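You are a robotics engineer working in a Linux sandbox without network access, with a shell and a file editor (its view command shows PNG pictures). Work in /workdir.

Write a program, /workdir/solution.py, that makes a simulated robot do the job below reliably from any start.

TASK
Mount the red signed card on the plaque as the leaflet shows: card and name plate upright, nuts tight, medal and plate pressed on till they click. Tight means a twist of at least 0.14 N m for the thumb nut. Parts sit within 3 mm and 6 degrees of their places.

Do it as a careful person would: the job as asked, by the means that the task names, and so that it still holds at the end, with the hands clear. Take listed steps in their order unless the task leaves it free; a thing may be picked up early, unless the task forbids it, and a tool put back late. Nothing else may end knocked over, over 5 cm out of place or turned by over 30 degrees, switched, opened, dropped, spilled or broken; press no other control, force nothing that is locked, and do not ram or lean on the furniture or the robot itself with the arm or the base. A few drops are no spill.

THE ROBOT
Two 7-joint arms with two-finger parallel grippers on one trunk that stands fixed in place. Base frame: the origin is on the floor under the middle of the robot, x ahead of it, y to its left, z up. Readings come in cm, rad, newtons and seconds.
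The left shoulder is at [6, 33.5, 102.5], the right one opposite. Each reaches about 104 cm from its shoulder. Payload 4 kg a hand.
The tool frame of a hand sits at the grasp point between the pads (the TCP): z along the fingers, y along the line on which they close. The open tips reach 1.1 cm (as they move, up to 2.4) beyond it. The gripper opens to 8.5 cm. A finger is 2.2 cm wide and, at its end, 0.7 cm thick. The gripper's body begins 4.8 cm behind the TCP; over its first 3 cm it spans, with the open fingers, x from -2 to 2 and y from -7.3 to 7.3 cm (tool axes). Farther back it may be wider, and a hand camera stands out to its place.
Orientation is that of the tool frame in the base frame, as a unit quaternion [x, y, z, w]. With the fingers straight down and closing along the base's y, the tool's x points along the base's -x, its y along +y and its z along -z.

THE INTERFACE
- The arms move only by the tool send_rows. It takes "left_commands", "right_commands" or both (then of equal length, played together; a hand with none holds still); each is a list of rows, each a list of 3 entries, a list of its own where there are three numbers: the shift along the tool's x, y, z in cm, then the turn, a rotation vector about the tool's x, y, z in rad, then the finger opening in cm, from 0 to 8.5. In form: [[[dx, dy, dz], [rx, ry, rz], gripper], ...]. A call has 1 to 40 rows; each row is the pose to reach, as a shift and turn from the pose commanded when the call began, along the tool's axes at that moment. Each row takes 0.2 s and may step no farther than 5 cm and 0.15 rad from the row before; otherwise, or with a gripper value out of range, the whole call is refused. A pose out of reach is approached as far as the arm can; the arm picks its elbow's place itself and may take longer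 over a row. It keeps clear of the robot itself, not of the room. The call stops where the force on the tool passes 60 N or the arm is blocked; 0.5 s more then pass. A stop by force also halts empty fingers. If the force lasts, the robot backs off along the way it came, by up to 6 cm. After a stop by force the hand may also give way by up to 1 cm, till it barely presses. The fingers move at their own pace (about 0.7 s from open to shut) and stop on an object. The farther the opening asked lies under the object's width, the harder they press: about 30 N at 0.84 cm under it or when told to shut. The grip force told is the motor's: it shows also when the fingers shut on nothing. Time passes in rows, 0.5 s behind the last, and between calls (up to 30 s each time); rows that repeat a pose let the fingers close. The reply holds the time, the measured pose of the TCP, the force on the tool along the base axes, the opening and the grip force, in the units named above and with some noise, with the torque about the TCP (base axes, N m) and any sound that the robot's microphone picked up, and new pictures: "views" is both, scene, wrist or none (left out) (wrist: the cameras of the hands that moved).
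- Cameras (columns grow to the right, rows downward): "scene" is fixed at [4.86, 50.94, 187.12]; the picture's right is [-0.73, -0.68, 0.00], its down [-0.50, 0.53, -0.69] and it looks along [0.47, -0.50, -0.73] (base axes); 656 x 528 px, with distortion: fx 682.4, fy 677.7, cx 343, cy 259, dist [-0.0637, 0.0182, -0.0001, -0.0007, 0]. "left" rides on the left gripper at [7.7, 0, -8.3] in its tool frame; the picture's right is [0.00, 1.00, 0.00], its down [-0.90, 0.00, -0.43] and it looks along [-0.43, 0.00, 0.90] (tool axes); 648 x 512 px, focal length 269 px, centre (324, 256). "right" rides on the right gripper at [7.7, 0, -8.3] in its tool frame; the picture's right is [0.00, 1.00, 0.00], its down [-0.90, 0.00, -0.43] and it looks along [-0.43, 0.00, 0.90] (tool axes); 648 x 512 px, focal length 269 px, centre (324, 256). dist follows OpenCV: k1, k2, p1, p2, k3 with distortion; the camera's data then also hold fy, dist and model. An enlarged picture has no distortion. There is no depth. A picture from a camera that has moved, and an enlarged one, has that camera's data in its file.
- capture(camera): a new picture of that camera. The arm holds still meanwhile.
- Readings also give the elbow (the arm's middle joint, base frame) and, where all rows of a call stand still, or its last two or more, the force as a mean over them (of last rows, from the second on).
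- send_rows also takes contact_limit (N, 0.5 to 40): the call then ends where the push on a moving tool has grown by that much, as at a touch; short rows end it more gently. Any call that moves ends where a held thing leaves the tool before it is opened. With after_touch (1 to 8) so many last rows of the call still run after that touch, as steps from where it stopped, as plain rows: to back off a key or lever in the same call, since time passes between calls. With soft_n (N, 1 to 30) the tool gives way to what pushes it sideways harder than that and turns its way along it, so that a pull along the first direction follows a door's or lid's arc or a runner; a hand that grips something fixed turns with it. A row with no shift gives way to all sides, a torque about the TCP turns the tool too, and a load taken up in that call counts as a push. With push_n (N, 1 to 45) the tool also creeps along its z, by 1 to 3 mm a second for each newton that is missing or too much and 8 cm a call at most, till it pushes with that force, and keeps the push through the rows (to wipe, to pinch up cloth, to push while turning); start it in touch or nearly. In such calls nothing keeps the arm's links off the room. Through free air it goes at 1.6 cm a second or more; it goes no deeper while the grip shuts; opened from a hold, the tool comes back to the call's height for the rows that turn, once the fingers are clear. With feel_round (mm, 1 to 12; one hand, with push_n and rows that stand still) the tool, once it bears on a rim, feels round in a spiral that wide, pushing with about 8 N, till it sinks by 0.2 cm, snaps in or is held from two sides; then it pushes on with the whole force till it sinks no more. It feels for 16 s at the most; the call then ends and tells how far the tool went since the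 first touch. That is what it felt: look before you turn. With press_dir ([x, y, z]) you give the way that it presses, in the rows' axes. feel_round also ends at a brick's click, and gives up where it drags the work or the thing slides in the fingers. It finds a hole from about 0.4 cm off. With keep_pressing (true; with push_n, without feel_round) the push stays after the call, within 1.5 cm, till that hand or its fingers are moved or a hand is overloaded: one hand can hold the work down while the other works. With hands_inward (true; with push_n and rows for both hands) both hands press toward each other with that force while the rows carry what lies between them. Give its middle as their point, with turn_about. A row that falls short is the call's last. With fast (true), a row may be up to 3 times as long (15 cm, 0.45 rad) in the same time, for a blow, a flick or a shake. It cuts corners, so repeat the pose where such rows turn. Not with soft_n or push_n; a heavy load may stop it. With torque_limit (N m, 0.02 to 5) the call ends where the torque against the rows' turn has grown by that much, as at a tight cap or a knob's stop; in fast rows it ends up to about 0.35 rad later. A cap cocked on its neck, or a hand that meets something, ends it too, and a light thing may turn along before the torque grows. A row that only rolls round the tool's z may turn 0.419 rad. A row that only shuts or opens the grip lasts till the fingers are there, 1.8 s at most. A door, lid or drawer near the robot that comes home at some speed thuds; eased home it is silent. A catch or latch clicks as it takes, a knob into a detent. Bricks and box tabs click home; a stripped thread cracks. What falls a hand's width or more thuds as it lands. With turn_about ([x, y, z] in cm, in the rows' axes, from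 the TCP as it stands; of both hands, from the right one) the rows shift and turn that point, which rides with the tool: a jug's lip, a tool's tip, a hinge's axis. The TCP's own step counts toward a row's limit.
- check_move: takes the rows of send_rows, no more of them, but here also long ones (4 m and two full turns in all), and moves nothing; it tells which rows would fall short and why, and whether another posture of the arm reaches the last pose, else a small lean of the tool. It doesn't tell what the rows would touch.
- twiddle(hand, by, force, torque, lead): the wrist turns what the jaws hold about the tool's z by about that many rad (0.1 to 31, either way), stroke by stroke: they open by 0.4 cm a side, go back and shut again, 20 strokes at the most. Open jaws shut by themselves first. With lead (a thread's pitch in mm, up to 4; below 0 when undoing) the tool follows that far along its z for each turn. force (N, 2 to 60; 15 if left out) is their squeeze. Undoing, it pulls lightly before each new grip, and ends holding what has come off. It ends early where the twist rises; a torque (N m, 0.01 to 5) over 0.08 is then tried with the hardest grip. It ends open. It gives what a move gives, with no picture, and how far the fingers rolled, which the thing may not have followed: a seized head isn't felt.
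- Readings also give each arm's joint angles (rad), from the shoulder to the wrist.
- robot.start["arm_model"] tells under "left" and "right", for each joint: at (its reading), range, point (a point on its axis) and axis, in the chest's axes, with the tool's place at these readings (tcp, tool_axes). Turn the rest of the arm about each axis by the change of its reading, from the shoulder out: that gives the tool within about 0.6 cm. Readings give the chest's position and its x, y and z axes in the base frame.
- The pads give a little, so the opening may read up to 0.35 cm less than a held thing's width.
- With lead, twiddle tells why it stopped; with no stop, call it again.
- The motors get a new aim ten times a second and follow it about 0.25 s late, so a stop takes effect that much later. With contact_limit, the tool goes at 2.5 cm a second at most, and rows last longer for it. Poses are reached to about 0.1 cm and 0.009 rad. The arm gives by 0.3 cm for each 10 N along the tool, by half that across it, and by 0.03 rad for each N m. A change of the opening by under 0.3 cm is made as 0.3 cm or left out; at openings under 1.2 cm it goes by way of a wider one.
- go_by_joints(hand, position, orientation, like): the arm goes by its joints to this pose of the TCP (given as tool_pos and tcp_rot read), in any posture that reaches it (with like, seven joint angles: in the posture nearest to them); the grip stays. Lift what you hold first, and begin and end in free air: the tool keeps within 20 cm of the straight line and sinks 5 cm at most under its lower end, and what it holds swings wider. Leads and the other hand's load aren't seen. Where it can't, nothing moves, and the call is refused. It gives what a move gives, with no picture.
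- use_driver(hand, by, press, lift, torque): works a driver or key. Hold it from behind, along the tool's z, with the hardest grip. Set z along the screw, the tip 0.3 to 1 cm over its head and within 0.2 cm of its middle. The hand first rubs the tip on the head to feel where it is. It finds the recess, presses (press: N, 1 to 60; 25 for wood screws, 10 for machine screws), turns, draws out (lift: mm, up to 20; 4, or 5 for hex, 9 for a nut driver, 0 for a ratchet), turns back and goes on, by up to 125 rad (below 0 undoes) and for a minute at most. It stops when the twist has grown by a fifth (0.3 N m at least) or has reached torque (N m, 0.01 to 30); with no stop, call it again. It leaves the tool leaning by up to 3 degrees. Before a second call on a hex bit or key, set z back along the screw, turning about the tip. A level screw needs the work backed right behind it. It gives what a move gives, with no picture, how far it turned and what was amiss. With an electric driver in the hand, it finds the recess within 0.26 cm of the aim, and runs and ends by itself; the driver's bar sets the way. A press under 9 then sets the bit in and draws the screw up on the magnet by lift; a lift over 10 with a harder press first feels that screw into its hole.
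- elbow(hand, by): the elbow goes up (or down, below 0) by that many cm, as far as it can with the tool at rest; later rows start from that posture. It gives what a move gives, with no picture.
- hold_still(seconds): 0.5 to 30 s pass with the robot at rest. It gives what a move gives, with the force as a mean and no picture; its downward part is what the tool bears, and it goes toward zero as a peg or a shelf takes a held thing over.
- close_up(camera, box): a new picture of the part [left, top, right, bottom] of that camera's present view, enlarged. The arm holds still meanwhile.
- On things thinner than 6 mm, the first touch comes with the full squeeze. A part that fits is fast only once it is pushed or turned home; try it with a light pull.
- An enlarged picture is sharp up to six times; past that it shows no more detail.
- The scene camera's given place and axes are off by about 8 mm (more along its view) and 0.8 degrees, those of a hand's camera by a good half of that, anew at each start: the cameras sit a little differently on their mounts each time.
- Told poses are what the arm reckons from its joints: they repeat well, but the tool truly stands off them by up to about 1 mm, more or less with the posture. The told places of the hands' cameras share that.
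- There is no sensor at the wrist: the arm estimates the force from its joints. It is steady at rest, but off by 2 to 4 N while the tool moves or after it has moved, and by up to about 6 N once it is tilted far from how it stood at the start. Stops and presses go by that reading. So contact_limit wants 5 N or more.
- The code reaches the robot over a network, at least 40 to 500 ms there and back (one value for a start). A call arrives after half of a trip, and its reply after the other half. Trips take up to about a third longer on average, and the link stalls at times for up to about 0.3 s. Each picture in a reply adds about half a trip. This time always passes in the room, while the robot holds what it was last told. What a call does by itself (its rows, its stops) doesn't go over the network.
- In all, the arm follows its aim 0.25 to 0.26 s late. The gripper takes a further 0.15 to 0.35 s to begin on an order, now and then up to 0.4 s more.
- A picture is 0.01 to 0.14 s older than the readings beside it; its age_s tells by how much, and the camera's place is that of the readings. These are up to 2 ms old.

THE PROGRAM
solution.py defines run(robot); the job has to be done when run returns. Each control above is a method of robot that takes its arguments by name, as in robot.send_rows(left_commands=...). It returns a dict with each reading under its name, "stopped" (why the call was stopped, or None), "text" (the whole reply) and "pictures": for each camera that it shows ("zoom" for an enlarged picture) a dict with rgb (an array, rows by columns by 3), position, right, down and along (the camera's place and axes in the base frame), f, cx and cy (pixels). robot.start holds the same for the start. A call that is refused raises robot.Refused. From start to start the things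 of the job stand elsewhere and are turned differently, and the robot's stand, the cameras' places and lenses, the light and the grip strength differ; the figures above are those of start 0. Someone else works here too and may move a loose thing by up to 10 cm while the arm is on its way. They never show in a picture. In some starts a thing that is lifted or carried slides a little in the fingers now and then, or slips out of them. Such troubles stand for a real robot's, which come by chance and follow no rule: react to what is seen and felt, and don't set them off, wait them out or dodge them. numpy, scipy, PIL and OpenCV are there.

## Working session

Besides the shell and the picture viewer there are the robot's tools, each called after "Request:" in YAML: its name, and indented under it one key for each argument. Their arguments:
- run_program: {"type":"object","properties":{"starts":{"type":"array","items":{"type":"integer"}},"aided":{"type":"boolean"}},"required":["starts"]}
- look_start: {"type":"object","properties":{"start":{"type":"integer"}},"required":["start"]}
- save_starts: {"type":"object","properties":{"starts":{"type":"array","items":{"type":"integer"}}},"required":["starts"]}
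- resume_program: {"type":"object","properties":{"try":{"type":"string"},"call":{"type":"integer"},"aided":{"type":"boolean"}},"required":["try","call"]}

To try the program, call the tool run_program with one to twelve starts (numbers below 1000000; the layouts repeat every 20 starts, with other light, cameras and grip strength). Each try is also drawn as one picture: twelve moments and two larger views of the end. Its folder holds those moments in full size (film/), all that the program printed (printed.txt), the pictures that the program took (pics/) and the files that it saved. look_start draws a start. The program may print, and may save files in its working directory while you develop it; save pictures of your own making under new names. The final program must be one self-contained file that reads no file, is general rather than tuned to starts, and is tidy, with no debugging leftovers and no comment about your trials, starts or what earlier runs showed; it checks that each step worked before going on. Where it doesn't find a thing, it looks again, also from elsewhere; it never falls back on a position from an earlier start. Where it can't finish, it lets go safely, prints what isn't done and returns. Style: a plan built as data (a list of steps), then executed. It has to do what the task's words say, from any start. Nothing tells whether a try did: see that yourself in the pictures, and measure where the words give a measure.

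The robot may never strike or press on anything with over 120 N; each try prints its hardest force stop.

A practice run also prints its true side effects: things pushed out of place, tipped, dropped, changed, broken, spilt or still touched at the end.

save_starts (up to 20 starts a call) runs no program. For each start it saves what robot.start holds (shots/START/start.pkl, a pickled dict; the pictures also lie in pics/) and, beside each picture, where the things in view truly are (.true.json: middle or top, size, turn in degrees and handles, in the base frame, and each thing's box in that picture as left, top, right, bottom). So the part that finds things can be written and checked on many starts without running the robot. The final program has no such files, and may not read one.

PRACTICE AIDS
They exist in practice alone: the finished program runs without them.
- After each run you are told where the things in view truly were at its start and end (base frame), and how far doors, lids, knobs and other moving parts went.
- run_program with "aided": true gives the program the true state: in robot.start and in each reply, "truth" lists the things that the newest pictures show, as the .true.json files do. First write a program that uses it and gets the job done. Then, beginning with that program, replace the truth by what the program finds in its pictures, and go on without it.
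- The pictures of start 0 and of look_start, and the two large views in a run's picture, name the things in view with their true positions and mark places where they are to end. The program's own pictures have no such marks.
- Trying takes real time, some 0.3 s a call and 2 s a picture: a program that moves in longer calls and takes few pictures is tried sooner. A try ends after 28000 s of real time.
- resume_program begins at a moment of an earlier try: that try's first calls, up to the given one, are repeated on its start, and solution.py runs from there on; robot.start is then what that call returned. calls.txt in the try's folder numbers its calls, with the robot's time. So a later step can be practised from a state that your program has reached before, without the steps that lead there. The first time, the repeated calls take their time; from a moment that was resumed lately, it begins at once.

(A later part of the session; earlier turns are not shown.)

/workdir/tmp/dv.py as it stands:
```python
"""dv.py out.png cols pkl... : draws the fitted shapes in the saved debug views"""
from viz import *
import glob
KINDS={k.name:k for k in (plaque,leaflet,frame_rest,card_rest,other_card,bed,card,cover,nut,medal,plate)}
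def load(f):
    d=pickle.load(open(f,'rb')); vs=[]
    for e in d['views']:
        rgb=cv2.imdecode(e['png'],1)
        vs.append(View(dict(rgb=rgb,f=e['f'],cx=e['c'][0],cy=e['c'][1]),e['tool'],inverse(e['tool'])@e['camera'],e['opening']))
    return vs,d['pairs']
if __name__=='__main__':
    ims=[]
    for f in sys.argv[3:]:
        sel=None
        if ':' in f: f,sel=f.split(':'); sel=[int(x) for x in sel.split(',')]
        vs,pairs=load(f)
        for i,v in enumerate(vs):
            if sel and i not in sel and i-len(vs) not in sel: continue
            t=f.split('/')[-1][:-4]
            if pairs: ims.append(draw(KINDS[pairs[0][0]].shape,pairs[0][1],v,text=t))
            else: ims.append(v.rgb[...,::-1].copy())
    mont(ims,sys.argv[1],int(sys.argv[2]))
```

Request:
run_program:
  starts: [120,121,122,123,124,125,126,127,128,129,130,131]

```text
start 120: the program ran to its end; ended at 1449 s after 444 calls; force stops 0; side effects: none; picture: runs/021_start120/film.png
truly, at the start (base frame, cm): walnut plaque middle [56.6, -8.1, 95.3], turned -89.0 degrees; card bed middle [56.5, 9.8, 95.6], turned -90.0 degrees; signed card middle [56.0, -34.5, 95.1], turned -89.0 degrees; acrylic cover middle [56.5, 20.2, 95.3], turned -90.0 degrees; thumb nut middle [60.6, 26.6, 93.7], turned 81.0 degrees; thumb nut middle [43.5, 26.7, 93.7], turned -90.0 degrees; thumb nut middle [43.6, 8.2, 93.8], turned -44.0 degrees; thumb nut middle [44.1, 0.7, 93.7], turned -173.0 degrees; football medal middle [43.4, -23.2, 94.6], turned -150.0 degrees; name plate middle [47.0, -45.1, 93.7], turned 6.0 degrees; parts rest middle [51.9, -29.4, 94.0], turned -89.0 degrees; signed card middle [55.7, -24.1, 95.1], turned -89.0 degrees
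truly, at the end (base frame, cm): walnut plaque middle [56.6, -8.0, 95.3], turned -88.0 degrees; card bed middle [56.5, -4.0, 95.8], turned -88.0 degrees; signed card middle [56.5, -4.0, 96.1], turned -89.0 degrees; acrylic cover middle [56.5, -4.0, 96.7], turned -89.0 degrees; thumb nut middle [50.9, -6.5, 97.6], turned 107.0 degrees; thumb nut middle [50.7, -1.9, 97.6], turned -114.0 degrees; thumb nut middle [62.1, -1.6, 97.6], turned -34.0 degrees; thumb nut middle [62.3, -6.2, 97.6], turned 149.0 degrees; football medal middle [60.3, -12.9, 95.3], turned -88.0 degrees; name plate middle [53.1, -13.1, 95.3], turned -88.0 degrees; parts rest middle [51.9, -29.4, 94.0], turned -89.0 degrees; signed card middle [55.7, -24.1, 95.1], turned -89.0 degrees; parts rest middle [54.1, 15.0, 94.0], turned -90.0 degrees
truly, parts that move: light tent button slides from 0 (shut) to 2 (open) mm: -0 at the start, -0 to -0 on the way, -0 at the end; third cabinet shallow drawer slides from 0 (shut) to 320 (open) mm: 0 at the start, 0 to 0 on the way, 0 at the end; second cabinet shallow drawer slides from 0 (shut) to 320 (open) mm: 0 at the start, 0 to 0 on the way, 0 at the end; third cabinet tool drawer slides from 0 (shut) to 320 (open) mm: 0 at the start, 0 to 0 on the way, 0 at the end; second cabinet tool drawer slides from 0 (shut) to 320 (open) mm: 0 at the start, 0 to 0 on the way, 0 at the end; third cabinet lowest drawer slides from 0 (shut) to 320 (open) mm: 0 at the start, 0 to 0 on the way, 0 at the end
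The card is mounted.

start 121: the program ran to its end; ended at 1516 s after 464 calls; force stops 1, the hardest at 61 N; side effects: none; picture: runs/021_start121/film.png
truly, at the start (base frame, cm): walnut plaque middle [39.6, -13.8, 95.3], turned -97.0 degrees; card bed middle [41.5, 4.8, 95.6], turned -90.0 degrees; signed card middle [41.9, -40.7, 95.1], turned -90.0 degrees; acrylic cover middle [41.5, 15.2, 95.3], turned -90.0 degrees; thumb nut middle [28.8, 17.1, 93.9], turned -145.0 degrees; thumb nut middle [31.6, -0.9, 93.9], turned 92.0 degrees; thumb nut middle [31.6, 7.5, 94.5], turned -90.0 degrees; thumb nut middle [28.0, 11.7, 93.7], turned 121.0 degrees; football medal middle [32.0, -30.3, 94.8], turned -90.0 degrees; name plate middle [40.7, -49.3, 93.7], turned 30.0 degrees; card plaque leaflet middle [60.7, -4.7, 106.3], turned -91.0 degrees; parts rest middle [39.1, 10.0, 94.0], turned -90.0 degrees; signed card middle [41.8, -30.3, 95.1], turned -90.0 degrees; parts rest middle [37.8, -35.5, 94.0], turned -90.0 degrees; third cabinet shallow drawer middle [41.3, -10.7, 81.3], slid to 0.0 (shut 0.0, open 32.0); light tent plug middle [71.8, -45.0, 106.0], turned -90.0 degrees
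truly, at the end (base frame, cm): walnut plaque middle [39.6, -13.8, 95.3], turned -96.0 degrees; card bed middle [39.9, -9.9, 95.8], turned -96.0 degrees; signed card middle [39.9, -9.9, 96.1], turned -96.0 degrees; acrylic cover middle [40.0, -9.8, 96.7], turned -96.0 degrees; thumb nut middle [34.1, -11.5, 97.6], turned 106.0 degrees; thumb nut middle [45.4, -12.7, 97.6], turned 118.0 degrees; thumb nut middle [34.6, -6.9, 97.6], turned -129.0 degrees; thumb nut middle [45.9, -8.1, 97.6], turned 96.0 degrees; football medal middle [42.6, -19.2, 95.3], turned -95.0 degrees; name plate middle [35.5, -18.4, 95.3], turned -96.0 degrees; parts rest middle [37.8, -35.5, 94.0], turned -90.0 degrees; signed card middle [41.8, -30.3, 95.1], turned -90.0 degrees; parts rest middle [39.1, 10.0, 94.0], turned -90.0 degrees
truly, parts that move: third cabinet shallow drawer slides from 0 (shut) to 320 (open) mm: 0 at the start, 0 to 0 on the way, 0 at the end; third cabinet tool drawer slides from 0 (shut) to 320 (open) mm: 0 at the start, 0 to 0 on the way, 0 at the end; second cabinet shallow drawer slides from 0 (shut) to 320 (open) mm: 0 at the start, 0 to 0 on the way, 0 at the end; third cabinet lowest drawer slides from 0 (shut) to 320 (open) mm: 0 at the start, 0 to 0 on the way, 0 at the end; second cabinet tool drawer slides from 0 (shut) to 320 (open) mm: 0 at the start, 0 to 0 on the way, 0 at the end
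The card is mounted.

start 122: the program ran to its end; ended at 1617 s after 482 calls; force stops 0; side effects: none; picture: runs/021_start122/film.png
truly, at the start (base frame, cm): walnut plaque middle [49.7, -8.5, 95.3], turned -99.0 degrees; card bed middle [51.5, 9.8, 95.6], turned -90.0 degrees; signed card middle [51.3, -38.5, 95.1], turned -95.0 degrees; acrylic cover middle [51.5, 20.2, 95.3], turned -90.0 degrees; thumb nut middle [41.8, 26.9, 94.0], turned 0.0 degrees; thumb nut middle [38.2, 16.6, 93.7], turned 119.0 degrees; thumb nut middle [38.2, 25.2, 93.7], turned -2.0 degrees; thumb nut middle [38.4, 8.5, 94.0], turned -90.0 degrees; football medal middle [41.0, -33.7, 94.6], turned 65.0 degrees; name plate middle [39.1, -44.3, 93.7], turned -22.0 degrees; parts rest middle [49.1, 15.0, 94.0], turned -90.0 degrees; signed card middle [52.2, -28.1, 95.1], turned -95.0 degrees; parts rest middle [47.8, -33.0, 94.0], turned -95.0 degrees; card plaque leaflet middle [70.9, 4.8, 106.3], turned -90.0 degrees; third cabinet shallow drawer middle [51.3, -5.7, 81.3], slid to 0.0 (shut 0.0, open 32.0)
truly, at the end (base frame, cm): walnut plaque middle [49.6, -8.5, 95.3], turned -98.0 degrees; card bed middle [50.1, -4.6, 95.8], turned -98.0 degrees; signed card middle [50.1, -4.6, 96.1], turned -98.0 degrees; acrylic cover middle [50.1, -4.6, 96.7], turned -98.0 degrees; thumb nut middle [44.2, -6.1, 97.6], turned -85.0 degrees; thumb nut middle [55.5, -7.6, 97.6], turned 71.0 degrees; thumb nut middle [44.8, -1.5, 97.6], turned -35.0 degrees; thumb nut middle [56.1, -3.0, 97.6], turned 64.0 degrees; football medal middle [52.5, -14.0, 95.3], turned 82.0 degrees; name plate middle [45.4, -13.0, 95.3], turned -98.0 degrees; parts rest middle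 [47.8, -33.0, 94.0], turned -95.0 degrees; signed card middle [52.2, -28.1, 95.1], turned -95.0 degrees; parts rest middle [49.1, 15.0, 94.0], turned -90.0 degrees
truly, parts that move: third cabinet shallow drawer slides from 0 (shut) to 320 (open) mm: 0 at the start, 0 to 0 on the way, 0 at the end; third cabinet tool drawer slides from 0 (shut) to 320 (open) mm: 0 at the start, 0 to 0 on the way, 0 at the end; second cabinet shallow drawer slides from 0 (shut) to 320 (open) mm: 0 at the start, 0 to 0 on the way, 0 at the end; second cabinet tool drawer slides from 0 (shut) to 320 (open) mm: 0 at the start, 0 to 0 on the way, 0 at the end; third cabinet lowest drawer slides from 0 (shut) to 320 (open) mm: 0 at the start, 0 to 0 on the way, 0 at the end
The card is mounted.

start 123: the program ran to its end; ended at 1698 s after 564 calls; force stops 0; side effects: none; picture: runs/021_start123/film.png
truly, at the start (base frame, cm): walnut plaque middle [58.9, -14.7, 95.3], turned -174.0 degrees; card bed middle [61.4, 1.3, 95.6], turned -94.0 degrees; signed card middle [61.7, -45.3, 95.1], turned -88.0 degrees; acrylic cover middle [62.1, 11.7, 95.3], turned -94.0 degrees; thumb nut middle [56.2, 22.5, 93.7], turned 7.0 degrees; thumb nut middle [48.8, 14.8, 94.0], turned 96.0 degrees; thumb nut middle [51.7, 4.7, 94.5], turned -94.0 degrees; thumb nut middle [46.0, -1.0, 93.7], turned 107.0 degrees; football medal middle [49.2, -33.1, 94.5], turned -141.0 degrees; name plate middle [49.4, -40.3, 94.5], turned 102.0 degrees; parts rest middle [59.3, 6.7, 94.0], turned -94.0 degrees; signed card middle [61.2, -34.9, 95.1], turned -88.0 degrees; parts rest middle [57.4, -40.2, 94.0], turned -88.0 degrees
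truly, at the end (base frame, cm): walnut plaque middle [58.9, -14.6, 95.3], turned -174.0 degrees; card bed middle [62.9, -14.1, 95.8], turned 7.0 degrees; signed card middle [62.9, -14.1, 96.1], turned -173.0 degrees; acrylic cover middle [62.9, -14.2, 96.7], turned 6.0 degrees; thumb nut middle [61.2, -20.1, 97.6], turned -58.0 degrees; thumb nut middle [65.8, -19.5, 97.6], turned -83.0 degrees; thumb nut middle [64.5, -8.2, 97.6], turned -116.0 degrees; thumb nut middle [60.0, -8.7, 97.6], turned -55.0 degrees; football medal middle [54.3, -18.7, 95.3], turned -172.0 degrees; name plate middle [53.5, -11.6, 95.3], turned -174.0 degrees; parts rest middle [57.4, -40.2, 94.0], turned -88.0 degrees; signed card middle [61.2, -34.9, 95.1], turned -88.0 degrees
truly, parts that move: third cabinet shallow drawer slides from 0 (shut) to 320 (open) mm: 0 at the start, 0 to 0 on the way, 0 at the end; third cabinet tool drawer slides from 0 (shut) to 320 (open) mm: 0 at the start, 0 to 0 on the way, 0 at the end; second cabinet shallow drawer slides from 0 (shut) to 320 (open) mm: 0 at the start, 0 to 0 on the way, 0 at the end; second cabinet tool drawer slides from 0 (shut) to 320 (open) mm: 0 at the start, 0 to 0 on the way, 0 at the end; third cabinet lowest drawer slides from 0 (shut) to 320 (open) mm: 0 at the start, 0 to 0 on the way, 0 at the end
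The card is mounted.

start 124: the program ran to its end; ended at 1504 s after 430 calls; force stops 0; side effects: none; picture: runs/021_start124/film.png
truly, at the start (base frame, cm): walnut plaque middle [43.8, 5.6, 95.3], turned -86.0 degrees; card bed middle [46.5, 24.8, 95.6], turned -90.0 degrees; signed card middle [47.9, -21.1, 95.1], turned -91.0 degrees; acrylic cover middle [46.5, 35.2, 95.3], turned -90.0 degrees; thumb nut middle [46.9, 41.9, 93.7], turned -8.0 degrees; thumb nut middle [35.8, 18.3, 93.7], turned -81.0 degrees; thumb nut middle [33.1, 25.2, 93.7], turned 167.0 degrees; thumb nut middle [33.1, 41.3, 93.7], turned 83.0 degrees; football medal middle [38.1, -29.1, 93.7], turned 2.0 degrees; name plate middle [38.3, -16.1, 94.5], turned -21.0 degrees; signed card middle [48.0, -10.7, 95.1], turned -91.0 degrees; parts rest middle [44.0, -15.8, 94.0], turned -91.0 degrees; parts rest middle [44.1, 30.0, 94.0], turned -90.0 degrees; card plaque leaflet middle [66.2, 12.2, 106.3], turned -89.0 degrees; third cabinet shallow drawer middle [46.3, 9.3, 81.3], slid to 0.0 (shut 0.0, open 32.0); light tent plug middle [76.8, -25.0, 106.0], turned -90.0 degrees
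truly, at the end (base frame, cm): walnut plaque middle [43.7, 5.6, 95.3], turned -87.0 degrees; card bed middle [43.4, 9.6, 95.8], turned -87.0 degrees; signed card middle [43.4, 9.6, 96.1], turned -88.0 degrees; acrylic cover middle [43.5, 9.6, 96.7], turned -86.0 degrees; thumb nut middle [37.9, 7.0, 97.6], turned -163.0 degrees; thumb nut middle [49.0, 12.2, 97.6], turned -26.0 degrees; thumb nut middle [37.6, 11.6, 97.6], turned 110.0 degrees; thumb nut middle [49.3, 7.6, 97.6], turned 66.0 degrees; football medal middle [47.6, 0.8, 95.3], turned 94.0 degrees; name plate middle [40.4, 0.4, 95.3], turned -87.0 degrees; parts rest middle [44.1, 30.0, 94.0], turned -90.0 degrees; parts rest middle [44.0, -15.8, 94.0], turned -91.0 degrees; signed card middle [48.0, -10.7, 95.1], turned -91.0 degrees
truly, parts that move: third cabinet shallow drawer slides from 0 (shut) to 320 (open) mm: 0 at the start, 0 to 0 on the way, 0 at the end; third cabinet tool drawer slides from 0 (shut) to 320 (open) mm: 0 at the start, 0 to 0 on the way, 0 at the end; second cabinet shallow drawer slides from 0 (shut) to 320 (open) mm: 0 at the start, 0 to 0 on the way, 0 at the end; second cabinet tool drawer slides from 0 (shut) to 320 (open) mm: 0 at the start, 0 to 0 on the way, 0 at the end; third cabinet lowest drawer slides from 0 (shut) to 320 (open) mm: 0 at the start, 0 to 0 on the way, 0 at the end
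The card is mounted.

start 125: the program ran to its end; ended at 1469 s after 461 calls; force stops 0; side effects: none; picture: runs/021_start125/film.png
truly, at the start (base frame, cm): walnut plaque middle [44.8, 7.1, 95.3], turned -89.0 degrees; card bed middle [46.5, 24.8, 95.6], turned -90.0 degrees; signed card middle [47.1, -22.6, 95.1], turned -87.0 degrees; acrylic cover middle [46.5, 35.2, 95.3], turned -90.0 degrees; thumb nut middle [35.8, 38.7, 94.5], turned 74.0 degrees; thumb nut middle [46.1, 41.7, 93.7], turned -109.0 degrees; thumb nut middle [33.7, 26.6, 93.8], turned -28.0 degrees; thumb nut middle [36.6, 22.5, 94.5], turned -90.0 degrees; football medal middle [57.1, -22.2, 93.7], turned 173.0 degrees; name plate middle [33.7, -20.0, 94.5], turned -166.0 degrees; signed card middle [46.5, -12.2, 95.1], turned -87.0 degrees; parts rest middle [44.1, 30.0, 94.0], turned -90.0 degrees; parts rest middle [42.8, -17.6, 94.0], turned -87.0 degrees; card plaque leaflet middle [66.1, 9.8, 106.3], turned -89.0 degrees; third cabinet shallow drawer middle [46.3, 9.3, 81.3], slid to 0.0 (shut 0.0, open 32.0); light tent plug middle [76.8, -25.0, 106.0], turned -90.0 degrees
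truly, at the end (base frame, cm): walnut plaque middle [44.7, 6.9, 95.3], turned -89.0 degrees; card bed middle [44.7, 10.9, 95.8], turned -89.0 degrees; signed card middle [44.7, 10.9, 96.1], turned -88.0 degrees; acrylic cover middle [44.7, 10.8, 96.7], turned -89.0 degrees; thumb nut middle [38.9, 13.1, 97.6], turned 20.0 degrees; thumb nut middle [50.3, 13.3, 97.6], turned -162.0 degrees; thumb nut middle [39.0, 8.5, 97.6], turned -97.0 degrees; thumb nut middle [50.4, 8.7, 97.6], turned -117.0 degrees; football medal middle [48.4, 1.9, 95.3], turned -87.0 degrees; name plate middle [41.2, 1.8, 95.3], turned -89.0 degrees; light tent button middle [24.7, -58.5, 113.0], slid to -0.0 (shut 0.0, open 0.2); parts rest middle [44.1, 30.0, 94.0], turned -90.0 degrees; parts rest middle [42.8, -17.6, 94.0], turned -87.0 degrees; signed card middle [46.5, -12.2, 95.1], turned -87.0 degrees
truly, parts that move: third cabinet shallow drawer slides from 0 (shut) to 320 (open) mm: 0 at the start, 0 to 0 on the way, 0 at the end; light tent button slides from 0 (shut) to 2 (open) mm: -0 at the start, -0 to -0 on the way, -0 at the end; second cabinet shallow drawer slides from 0 (shut) to 320 (open) mm: 0 at the start, 0 to 0 on the way, 0 at the end; third cabinet tool drawer slides from 0 (shut) to 320 (open) mm: 0 at the start, 0 to 0 on the way, 0 at the end
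screw thumb nut 3 down tight: the thumb nut is not where it was
The card is mounted.

start 126: the program ran to its end; ended at 1526 s after 524 calls; force stops 0; side effects: none; picture: runs/021_start126/film.png
truly, at the start (base frame, cm): walnut plaque middle [44.1, -3.7, 95.3], turned -91.0 degrees; card bed middle [47.0, 17.1, 95.6], turned -89.0 degrees; signed card middle [49.0, -30.2, 95.1], turned -90.0 degrees; acrylic cover middle [46.7, 27.5, 95.3], turned -89.0 degrees; thumb nut middle [33.3, 29.3, 93.7], turned -80.0 degrees; thumb nut middle [36.9, 24.5, 94.5], turned -89.0 degrees; thumb nut middle [37.0, 19.5, 94.5], turned -89.0 degrees; thumb nut middle [37.1, 14.5, 94.5], turned -89.0 degrees; football medal middle [52.9, -37.6, 93.7], turned -115.0 degrees; name plate middle [43.7, -39.5, 93.7], turned -82.0 degrees; parts rest middle [45.1, -25.0, 94.0], turned -90.0 degrees; signed card middle [49.1, -19.8, 95.1], turned -90.0 degrees; parts rest middle [44.4, 22.2, 94.0], turned -89.0 degrees; card plaque leaflet middle [67.0, 3.3, 106.3], turned -90.0 degrees; third cabinet shallow drawer middle [46.3, -0.7, 81.3], slid to 0.0 (shut 0.0, open 32.0); light tent plug middle [76.8, -35.0, 106.0], turned -90.0 degrees
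truly, at the end (base frame, cm): walnut plaque middle [43.8, -3.8, 95.3], turned -90.0 degrees; card bed middle [43.9, 0.1, 95.8], turned -90.0 degrees; signed card middle [43.9, 0.2, 96.1], turned -90.0 degrees; acrylic cover middle [43.8, 0.2, 96.7], turned -90.0 degrees; thumb nut middle [38.1, -2.1, 97.6], turned -153.0 degrees; thumb nut middle [38.1, 2.5, 97.6], turned -115.0 degrees; thumb nut middle [49.5, -2.1, 97.6], turned -120.0 degrees; thumb nut middle [49.5, 2.5, 97.6], turned -100.0 degrees; football medal middle [47.4, -8.8, 95.3], turned -90.0 degrees; name plate middle [40.2, -8.8, 95.3], turned -90.0 degrees; parts rest middle [45.1, -25.0, 94.0], turned -90.0 degrees; parts rest middle [44.4, 22.2, 94.0], turned -89.0 degrees; signed card middle [49.1, -19.8, 95.1], turned -90.0 degrees
truly, parts that move: third cabinet shallow drawer slides from 0 (shut) to 320 (open) mm: 0 at the start, 0 to 0 on the way, 0 at the end; third cabinet tool drawer slides from 0 (shut) to 320 (open) mm: 0 at the start, 0 to 0 on the way, 0 at the end; second cabinet shallow drawer slides from 0 (shut) to 320 (open) mm: 0 at the start, 0 to 0 on the way, 0 at the end; second cabinet tool drawer slides from 0 (shut) to 320 (open) mm: 0 at the start, 0 to 0 on the way, 0 at the end
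lay the red card upright in the bed: the red card has slipped out of the fingers
screw thumb nut 2 down tight: the thumb nut has slipped out of the fingers
press the name plate on, upright: the name plate has slipped out of the fingers
The card is mounted.

start 127: the program ran to its end; ended at 1384 s after 419 calls; force stops 0; side effects: none; picture: runs/021_start127/film.png
truly, at the start (base frame, cm): walnut plaque middle [50.4, 6.9, 95.3], turned -92.0 degrees; card bed middle [51.5, 24.8, 95.6], turned -90.0 degrees; signed card middle [53.1, -25.5, 95.1], turned -89.0 degrees; acrylic cover middle [51.5, 35.2, 95.3], turned -90.0 degrees; thumb nut middle [39.2, 41.6, 93.7], turned 171.0 degrees; thumb nut middle [56.4, 41.9, 93.7], turned 164.0 degrees; thumb nut middle [41.6, 27.5, 94.5], turned -90.0 degrees; thumb nut middle [42.3, 20.5, 94.5], turned 74.0 degrees; football medal middle [39.2, -31.9, 93.8], turned -135.0 degrees; name plate middle [38.7, -23.5, 94.3], turned 6.0 degrees; signed card middle [52.9, -15.1, 95.1], turned -89.0 degrees; parts rest middle [49.0, -20.4, 94.0], turned -89.0 degrees; parts rest middle [49.1, 30.0, 94.0], turned -90.0 degrees; card plaque leaflet middle [70.6, 9.8, 106.3], turned -89.0 degrees; third cabinet shallow drawer middle [51.3, 9.3, 81.3], slid to 0.0 (shut 0.0, open 32.0)
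truly, at the end (base frame, cm): walnut plaque middle [50.3, 6.9, 95.3], turned -92.0 degrees; card bed middle [50.5, 10.9, 95.8], turned -92.0 degrees; signed card middle [50.5, 10.9, 96.1], turned -92.0 degrees; acrylic cover middle [50.5, 10.9, 96.7], turned -92.0 degrees; thumb nut middle [56.1, 8.4, 97.6], turned 174.0 degrees; thumb nut middle [44.7, 8.8, 97.6], turned 9.0 degrees; thumb nut middle [44.8, 13.4, 97.6], turned -120.0 degrees; thumb nut middle [56.2, 13.0, 97.6], turned 47.0 degrees; football medal middle [53.7, 1.8, 95.3], turned -92.0 degrees; name plate middle [46.5, 2.1, 95.3], turned -92.0 degrees; parts rest middle [49.1, 30.0, 94.0], turned -90.0 degrees; parts rest middle [49.0, -20.4, 94.0], turned -89.0 degrees; signed card middle [52.9, -15.1, 95.1], turned -89.0 degrees
truly, parts that move: third cabinet shallow drawer slides from 0 (shut) to 320 (open) mm: 0 at the start, 0 to 0 on the way, 0 at the end; third cabinet tool drawer slides from 0 (shut) to 320 (open) mm: 0 at the start, 0 to 0 on the way, 0 at the end; second cabinet shallow drawer slides from 0 (shut) to 320 (open) mm: 0 at the start, 0 to 0 on the way, 0 at the end; second cabinet tool drawer slides from 0 (shut) to 320 (open) mm: 0 at the start, 0 to 0 on the way, 0 at the end; third cabinet lowest drawer slides from 0 (shut) to 320 (open) mm: 0 at the start, 0 to 0 on the way, 0 at the end
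The card is mounted.

start 128: the program ran to its end; ended at 2144 s after 820 calls; force stops 0; side effects: none; picture: runs/021_start128/film.png
truly, at the start (base frame, cm): walnut plaque middle [40.2, -3.0, 95.3], turned -96.0 degrees; card bed middle [41.7, 14.6, 95.6], turned -89.0 degrees; signed card middle [43.1, -31.2, 95.1], turned -90.0 degrees; acrylic cover middle [41.6, 25.0, 95.3], turned -89.0 degrees; thumb nut middle [41.1, 31.8, 93.7], turned 166.0 degrees; thumb nut middle [31.8, 22.2, 94.5], turned -89.0 degrees; thumb nut middle [28.2, 17.8, 94.0], turned -89.0 degrees; thumb nut middle [31.9, 12.2, 94.5], turned -89.0 degrees; football medal middle [31.1, -39.5, 93.7], turned 61.0 degrees; name plate middle [52.7, -25.1, 93.7], turned 100.0 degrees; parts rest middle [39.3, 19.7, 94.0], turned -89.0 degrees; signed card middle [43.1, -20.8, 95.1], turned -90.0 degrees; parts rest middle [39.1, -26.0, 94.0], turned -90.0 degrees; card plaque leaflet middle [61.0, 0.9, 106.3], turned -90.0 degrees; third cabinet shallow drawer middle [41.3, -0.7, 81.3], slid to 0.0 (shut 0.0, open 32.0); light tent plug middle [71.8, -35.0, 106.0], turned -90.0 degrees
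truly, at the end (base frame, cm): walnut plaque middle [39.9, -2.8, 95.3], turned -96.0 degrees; card bed middle [40.3, 1.2, 95.8], turned -96.0 degrees; signed card middle [40.4, 1.2, 96.1], turned -96.0 degrees; acrylic cover middle [40.3, 1.2, 96.7], turned 85.0 degrees; thumb nut middle [46.1, 2.9, 97.6], turned 73.0 degrees; thumb nut middle [34.8, 4.0, 97.6], turned -101.0 degrees; thumb nut middle [34.3, -0.5, 97.6], turned 53.0 degrees; thumb nut middle [45.7, -1.7, 97.6], turned -101.0 degrees; football medal middle [42.9, -8.1, 95.3], turned 85.0 degrees; name plate middle [58.2, -28.8, 93.7], turned 102.0 degrees; parts rest middle [39.1, -26.0, 94.0], turned -90.0 degrees; signed card middle [43.1, -20.8, 95.1], turned -90.0 degrees; parts rest middle [39.3, 19.7, 94.0], turned -90.0 degrees; light tent button middle [19.7, -68.5, 113.0], slid to -0.0 (shut 0.0, open 0.2)
truly, parts that move: third cabinet shallow drawer slides from 0 (shut) to 320 (open) mm: 0 at the start, 0 to 0 on the way, 0 at the end; light tent button slides from 0 (shut) to 2 (open) mm: -0 at the start, -0 to -0 on the way, -0 at the end; second cabinet shallow drawer slides from 0 (shut) to 320 (open) mm: 0 at the start, 0 to 0 on the way, 0 at the end; third cabinet tool drawer slides from 0 (shut) to 320 (open) mm: 0 at the start, 0 to 0 on the way, 0 at the end
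lay the red card upright in the bed: the red card has slipped out of the fingers
lay the red card upright in the bed: the red card does not sit home
lay the red card upright in the bed: the red card does not sit home
set the cover on the studs: the cover has slipped out of the fingers
screw thumb nut 1 down tight: the thumb nut has slipped out of the fingers
screw thumb nut 3 down tight: the thumb nut has slipped out of the fingers
screw thumb nut 4 down tight: the thumb nut has slipped out of the fingers
press the medal on: the medal has slipped out of the fingers
press the name plate on, upright: the name plate is not where it was
press the name plate on, upright: there is no way to take the name plate as it lies
press the name plate on, upright: there is no way to take the name plate as it lies
press the name plate on, upright: there is no way to take the name plate as it lies
press the name plate on, upright: the fingers did not close properly on the name plate
press the name plate on, upright: there is no way to take the name plate as it lies
press the name plate on, upright: the fingers did not close properly on the name plate
press the name plate on, upright: there is no way to take the name plate as it lies
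press the name plate on, upright: there is no way to take the name plate as it lies
press the name plate on, upright: there is no way to take the name plate as it lies
press the name plate on, upright: there is no way to take the name plate as it lies
press the name plate on, upright: the fingers did not close properly on the name plate
Not done: press the name plate on, upright; take the hands away

start 129: the program ran to its end; ended at 1751 s after 648 calls; force stops 1, the hardest at 62 N; side effects: none; picture: runs/021_start129/film.png
truly, at the start (base frame, cm): walnut plaque middle [48.5, -13.7, 95.3], turned -91.0 degrees; card bed middle [51.5, 4.8, 95.6], turned -90.0 degrees; signed card middle [52.4, -40.8, 95.1], turned -95.0 degrees; acrylic cover middle [51.5, 15.2, 95.3], turned -90.0 degrees; thumb nut middle [42.1, 1.8, 94.5], turned 127.0 degrees; thumb nut middle [40.8, 8.1, 94.5], turned 21.0 degrees; thumb nut middle [55.0, -1.4, 93.7], turned 164.0 degrees; thumb nut middle [58.0, 21.8, 93.7], turned -45.0 degrees; football medal middle [44.3, -50.6, 93.7], turned 0.0 degrees; name plate middle [43.8, -34.2, 94.5], turned -16.0 degrees; parts rest middle [49.1, 10.0, 94.0], turned -90.0 degrees; parts rest middle [48.9, -35.2, 94.0], turned -95.0 degrees; signed card middle [53.4, -30.4, 95.1], turned -95.0 degrees; card plaque leaflet middle [71.0, -9.0, 106.3], turned -90.0 degrees; third cabinet shallow drawer middle [51.3, -10.7, 81.3], slid to 0.0 (shut 0.0, open 32.0); light tent cord middle [73.0, -55.0, 94.6]
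truly, at the end (base frame, cm): walnut plaque middle [48.6, -13.7, 95.3], turned -91.0 degrees; card bed middle [48.7, -9.7, 95.8], turned -91.0 degrees; signed card middle [48.6, -9.7, 96.1], turned -91.0 degrees; acrylic cover middle [48.6, -9.6, 96.7], turned -91.0 degrees; thumb nut middle [54.3, -12.0, 97.6], turned -57.0 degrees; thumb nut middle [43.0, -7.3, 97.6], turned -36.0 degrees; thumb nut middle [42.9, -11.9, 97.6], turned 72.0 degrees; thumb nut middle [54.4, -7.4, 97.6], turned -9.0 degrees; football medal middle [52.1, -18.7, 95.3], turned 89.0 degrees; name plate middle [44.9, -18.6, 95.3], turned -91.0 degrees; parts rest middle [48.9, -35.2, 94.0], turned -95.0 degrees; signed card middle [53.3, -30.4, 95.1], turned -96.0 degrees; parts rest middle [49.1, 10.0, 94.0], turned -90.0 degrees
truly, parts that move: third cabinet shallow drawer slides from 0 (shut) to 320 (open) mm: 0 at the start, 0 to 0 on the way, 0 at the end; second cabinet shallow drawer slides from 0 (shut) to 320 (open) mm: 0 at the start, 0 to 0 on the way, 0 at the end; third cabinet tool drawer slides from 0 (shut) to 320 (open) mm: 0 at the start, 0 to 0 on the way, 0 at the end; second cabinet tool drawer slides from 0 (shut) to 320 (open) mm: 0 at the start, 0 to 0 on the way, 0 at the end; third cabinet lowest drawer slides from 0 (shut) to 320 (open) mm: 0 at the start, 0 to 0 on the way, 0 at the end
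lay the red card upright in the bed: the red card has slipped out of the fingers
set the cover on the studs: the cover has slipped out of the fingers
screw thumb nut 2 down tight: the thumb nut has slipped out of the fingers
screw thumb nut 2 down tight: the thumb nut has slipped out of the fingers
The card is mounted.

start 130: the program ran to its end; ended at 1615 s after 443 calls; force stops 0; side effects: none; picture: runs/021_start130/film.png
truly, at the start (base frame, cm): walnut plaque middle [55.3, 6.0, 95.3], turned 95.0 degrees; card bed middle [56.4, 23.6, 95.6], turned -86.0 degrees; signed card middle [56.7, -23.1, 95.1], turned -88.0 degrees; acrylic cover middle [55.7, 33.9, 95.3], turned -86.0 degrees; thumb nut middle [63.6, 41.7, 93.7], turned -75.0 degrees; thumb nut middle [42.6, 31.4, 94.0], turned -75.0 degrees; thumb nut middle [46.3, 25.6, 94.5], turned -86.0 degrees; thumb nut middle [46.6, 20.6, 94.5], turned -86.0 degrees; football medal middle [66.6, -20.9, 93.7], turned -35.0 degrees; name plate middle [58.6, -30.7, 93.7], turned -140.0 degrees; parts rest middle [53.6, 28.6, 94.0], turned -86.0 degrees; signed card middle [56.4, -12.7, 95.1], turned -88.0 degrees; parts rest middle [52.5, -18.0, 94.0], turned -88.0 degrees; card plaque leaflet middle [76.0, 11.0, 106.3], turned -90.0 degrees; third cabinet shallow drawer middle [56.3, 9.3, 81.3], slid to 0.0 (shut 0.0, open 32.0)
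truly, at the end (base frame, cm): walnut plaque middle [55.0, 5.7, 95.3], turned 94.0 degrees; card bed middle [55.3, 1.7, 95.8], turned -85.0 degrees; signed card middle [55.2, 1.7, 96.1], turned 95.0 degrees; acrylic cover middle [55.4, 1.6, 96.7], turned -86.0 degrees; thumb nut middle [49.8, -1.1, 97.6], turned -163.0 degrees; thumb nut middle [60.8, 4.4, 97.6], turned -34.0 degrees; thumb nut middle [61.2, -0.2, 97.6], turned -120.0 degrees; thumb nut middle [49.5, 3.5, 97.6], turned -120.0 degrees; football medal middle [51.0, 10.4, 95.3], turned -85.0 degrees; name plate middle [58.2, 10.9, 95.3], turned 94.0 degrees; parts rest middle [53.6, 28.6, 94.0], turned -86.0 degrees; parts rest middle [52.5, -18.0, 94.0], turned -88.0 degrees; signed card middle [56.4, -12.7, 95.1], turned -88.0 degrees
truly, parts that move: third cabinet shallow drawer slides from 0 (shut) to 320 (open) mm: 0 at the start, 0 to 0 on the way, 0 at the end; third cabinet tool drawer slides from 0 (shut) to 320 (open) mm: 0 at the start, 0 to 0 on the way, 0 at the end; second cabinet shallow drawer slides from 0 (shut) to 320 (open) mm: 0 at the start, 0 to 0 on the way, 0 at the end; second cabinet tool drawer slides from 0 (shut) to 320 (open) mm: 0 at the start, 0 to 0 on the way, 0 at the end; third cabinet lowest drawer slides from 0 (shut) to 320 (open) mm: 0 at the start, 0 to 0 on the way, 0 at the end
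The card is mounted.

start 131: the program ran to its end; ended at 1422 s after 448 calls; force stops 0; side effects: none; picture: runs/021_start131/film.png
truly, at the start (base frame, cm): walnut plaque middle [45.7, 3.1, 95.3], turned -86.0 degrees; card bed middle [46.5, 19.8, 95.6], turned -90.0 degrees; signed card middle [46.4, -25.7, 95.1], turned -91.0 degrees; acrylic cover middle [46.5, 30.2, 95.3], turned -90.0 degrees; thumb nut middle [33.1, 16.6, 93.7], turned 82.0 degrees; thumb nut middle [34.8, 23.9, 94.5], turned -19.0 degrees; thumb nut middle [38.1, 36.9, 93.7], turned -121.0 degrees; thumb nut middle [57.9, 36.2, 93.7], turned 151.0 degrees; football medal middle [47.2, -34.5, 93.7], turned -77.0 degrees; name plate middle [40.3, -35.3, 93.7], turned 42.0 degrees; signed card middle [46.6, -15.3, 95.1], turned -91.0 degrees; parts rest middle [42.5, -20.4, 94.0], turned -91.0 degrees; parts rest middle [44.1, 25.0, 94.0], turned -90.0 degrees; card plaque leaflet middle [66.0, 6.0, 106.3], turned -90.0 degrees; light tent cord middle [68.0, -40.0, 94.6]; third cabinet shallow drawer middle [46.3, 4.3, 81.3], slid to 0.0 (shut 0.0, open 32.0)
truly, at the end (base frame, cm): walnut plaque middle [45.6, 3.1, 95.3], turned -86.0 degrees; card bed middle [45.3, 7.0, 95.8], turned -86.0 degrees; signed card middle [45.3, 7.1, 96.1], turned -86.0 degrees; acrylic cover middle [45.3, 7.0, 96.7], turned -86.0 degrees; thumb nut middle [39.7, 4.4, 97.6], turned 57.0 degrees; thumb nut middle [39.4, 9.0, 97.6], turned -61.0 degrees; thumb nut middle [50.8, 9.7, 97.6], turned -102.0 degrees; thumb nut middle [51.1, 5.2, 97.6], turned 88.0 degrees; football medal middle [49.5, -1.7, 95.3], turned -86.0 degrees; name plate middle [42.3, -2.2, 95.3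], turned -86.0 degrees; parts rest middle [44.1, 25.0, 94.0], turned -90.0 degrees; parts rest middle [42.5, -20.4, 94.0], turned -91.0 degrees; signed card middle [46.6, -15.3, 95.1], turned -91.0 degrees
truly, parts that move: third cabinet shallow drawer slides from 0 (shut) to 320 (open) mm: 0 at the start, 0 to 0 on the way, 0 at the end; third cabinet tool drawer slides from 0 (shut) to 320 (open) mm: 0 at the start, 0 to 0 on the way, 0 at the end; second cabinet shallow drawer slides from 0 (shut) to 320 (open) mm: 0 at the start, 0 to 0 on the way, 0 at the end; second cabinet tool drawer slides from 0 (shut) to 320 (open) mm: 0 at the start, 0 to 0 on the way, 0 at the end
press the name plate on, upright: the name plate has slipped out of the fingers
The card is mounted.
```

```bash
cd /workdir; sed -n '/STEP 11/,$p' runs/021_start128/log.txt | cut -c1-230 | head -90
```

```text
1807 #699 STEP 11 press the name plate on, upright
1807 #699 plan name plate right final w 2.60 held [-0.70 0.00 1.66|180.0° t180.0°] pick [52.98 -25.75 96.07|-79.6° t177.1°] place [35.85 -6.59 97.52|84.4° t179.5°]
1818 #704 confirm name plate [0.001 0.002 0.009] [-0.014 0.054 -0.006] joint 0.43 own 0.18
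1818 #704 SETBACK the name plate is not where it was
1826 #710 inspect right name plate [52.737 -25.053 94.077] -> [50.16 -21.47 92.96|-90.2° t159.5°] fit 0.39 colour 0.28 above -0.44
1838 #716 inspect right name plate [50.162 -21.468 92.958] -> [50.17 -17.23 93.12|-90.1° t159.0°] fit 0.55 colour 0.34 above -0.26
1838 #716 SETBACK there is no way to take the name plate as it lies
1852 #722 inspect right name plate [49.903 -17.247 94.222] -> [50.17 -16.78 93.01|-90.3° t160.7°] fit 0.44 colour 0.34 above -0.32
1852 #722 SETBACK there is no way to take the name plate as it lies
1871 #728 inspect right name plate [49.920 -16.786 94.121] -> [50.16 -17.21 92.93|-90.2° t161.7°] fit 0.45 colour 0.33 above -0.38
1871 #728 SETBACK there is no way to take the name plate as it lies
1886 #734 inspect right name plate [49.924 -17.215 94.041] -> [50.09 -17.14 93.31|-90.3° t169.8°] fit 0.41 colour 0.33 above 0.19
1886 #734 plan name plate right relay w 5.40 held [0.80 0.00 2.04|-90.0° t30.0°] pick [49.38 -17.14 95.39|179.6° t139.8°] place [32.11 -17.55 95.73|-60.0° t120.1°]
1910 #738 confirm name plate [-0.007 0.012 -0.005] [-1.194 -0.133 0.030] joint 0.37 own 0.33
1915 #741 grip name plate right [49.45 -17.13 95.43|179.3° t140.8°] open 4.61 N 0.00 miss [0.050 -0.004 0.001] F [-0.500 0.200 1.600]
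1917 #743 SETBACK the fingers did not close properly on the name plate
1929 #750 inspect right name plate [49.926 -17.131 94.416] -> [50.36 -14.02 96.05|89.8° t148.1°] fit 0.43 colour 0.33 above 2.47
1944 #756 inspect right name plate [50.355 -14.017 96.048] -> [50.14 -17.07 93.00|-90.2° t160.3°] fit 0.47 colour 0.33 above -0.35
1944 #756 SETBACK there is no way to take the name plate as it lies
1957 #762 inspect right name plate [49.889 -17.081 94.108] -> [49.94 -18.61 92.92|-90.2° t168.8°] fit 0.46 colour 0.34 above -0.26
1957 #762 plan name plate right relay w 5.40 held [0.84 0.00 2.21|-90.0° t37.5°] pick [49.71 -18.65 95.28|179.2° t153.7°] place [32.06 -17.46 95.88|-60.0° t127.6°]
1982 #767 confirm name plate [0.003 0.017 0.003] [0.490 -1.175 -0.196] joint 0.38 own 0.32
1987 #770 grip name plate right [49.73 -18.76 95.54|178.7° t152.9°] open 4.64 N 1.50 miss [0.163 0.076 0.211] F [-1.200 -0.200 5.500]
1989 #772 SETBACK the fingers did not close properly on the name plate
1999 #779 inspect right name plate [50.028 -18.610 93.802] -> [50.18 -17.69 93.32|-90.1° t160.5°] fit 0.44 colour 0.33 above -0.05
1999 #779 SETBACK there is no way to take the name plate as it lies
2021 #785 inspect right name plate [49.928 -17.711 94.432] -> [50.18 -17.52 93.26|-90.2° t161.8°] fit 0.43 colour 0.32 above -0.05
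2021 #785 SETBACK there is no way to take the name plate as it lies
2040 #791 inspect right name plate [49.948 -17.531 94.375] -> [50.17 -17.22 93.04|-90.3° t166.5°] fit 0.40 colour 0.34 above -0.16
2040 #791 SETBACK there is no way to take the name plate as it lies
2060 #797 inspect right name plate [49.997 -17.216 94.165] -> [50.19 -17.08 93.12|-90.2° t164.3°] fit 0.38 colour 0.34 above -0.11
2060 #797 SETBACK there is no way to take the name plate as it lies
2086 #803 inspect right name plate [49.988 -17.085 94.243] -> [50.16 -19.44 93.12|-90.3° t162.6°] fit 0.39 colour 0.34 above -0.25
2105 #809 inspect right name plate [50.164 -19.442 93.121] -> [50.19 -15.85 93.09|-90.1° t169.2°] fit 0.43 colour 0.36 above -0.07
2105 #809 plan name plate right relay w 5.40 held [0.80 0.00 2.24|-90.0° t30.0°] pick [49.33 -15.88 95.32|179.2° t139.2°] place [33.29 24.15 95.72|90.7° t120.0°]
2129 #813 confirm name plate [0.007 0.013 -0.071] [0.567 0.760 -0.071] joint 0.38 own 0.34
2133 #816 grip name plate right [49.27 -15.83 95.37|179.9° t138.9°] open 4.61 N 0.40 miss [0.046 -0.011 0.133] F [0.900 0.500 3.200]
2136 #818 SETBACK the fingers did not close properly on the name plate
2136 #818 STEP 12 take the hands away
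2144 #820 END real 2989.62 cpu 350.96
```

```bash
cd /workdir/tmp && ls ../runs/021_start128/dbg | tail -32 | head -8; python3 dv.py /tmp/a.png 3 ../runs/021_start128/dbg/0704_confirm_name_plate.pkl ../runs/021_start128/dbg/0710_inspect_name_plate.pkl ../runs/021_start128/dbg/0716_inspect_name_plate.pkl:0; grep -n "name plate" ../runs/021_start128/log.txt | head -5 | cut -c1-200
```

```text
0596_inspect_thumb_nut.pkl
0605_confirm_thumb_nut.pkl
0611_hold_thumb_nut.pkl
0614_hold_thumb_nut.pkl
0616_confirm_plaque.pkl
0633_accept_thumb_nut.pkl
0644_confirm_medal.pkl
0650_hold_medal.pkl
18: 180 #96 sighting name plate 0.53 [52.86 -25.03 94.80|100.5° t0.0°]
19: 191 #102 inspect right name plate [52.860 -25.028 94.801] -> [52.77 -25.06 94.43|100.4° t2.9°] fit 0.57 colour 0.59 above -0.01
242:1807 #699 STEP 11 press the name plate on, upright
243:1807 #699 plan name plate right final w 2.60 held [-0.70 0.00 1.66|180.0° t180.0°] pick [52.98 -25.75 96.07|-79.6° t177.1°] place [35.85 -6.59 97.52|84.4° t179.5°]
244:1818 #704 confirm name plate [0.001 0.002 0.009] [-0.014 0.054 -0.006] joint 0.43 own 0.18
```

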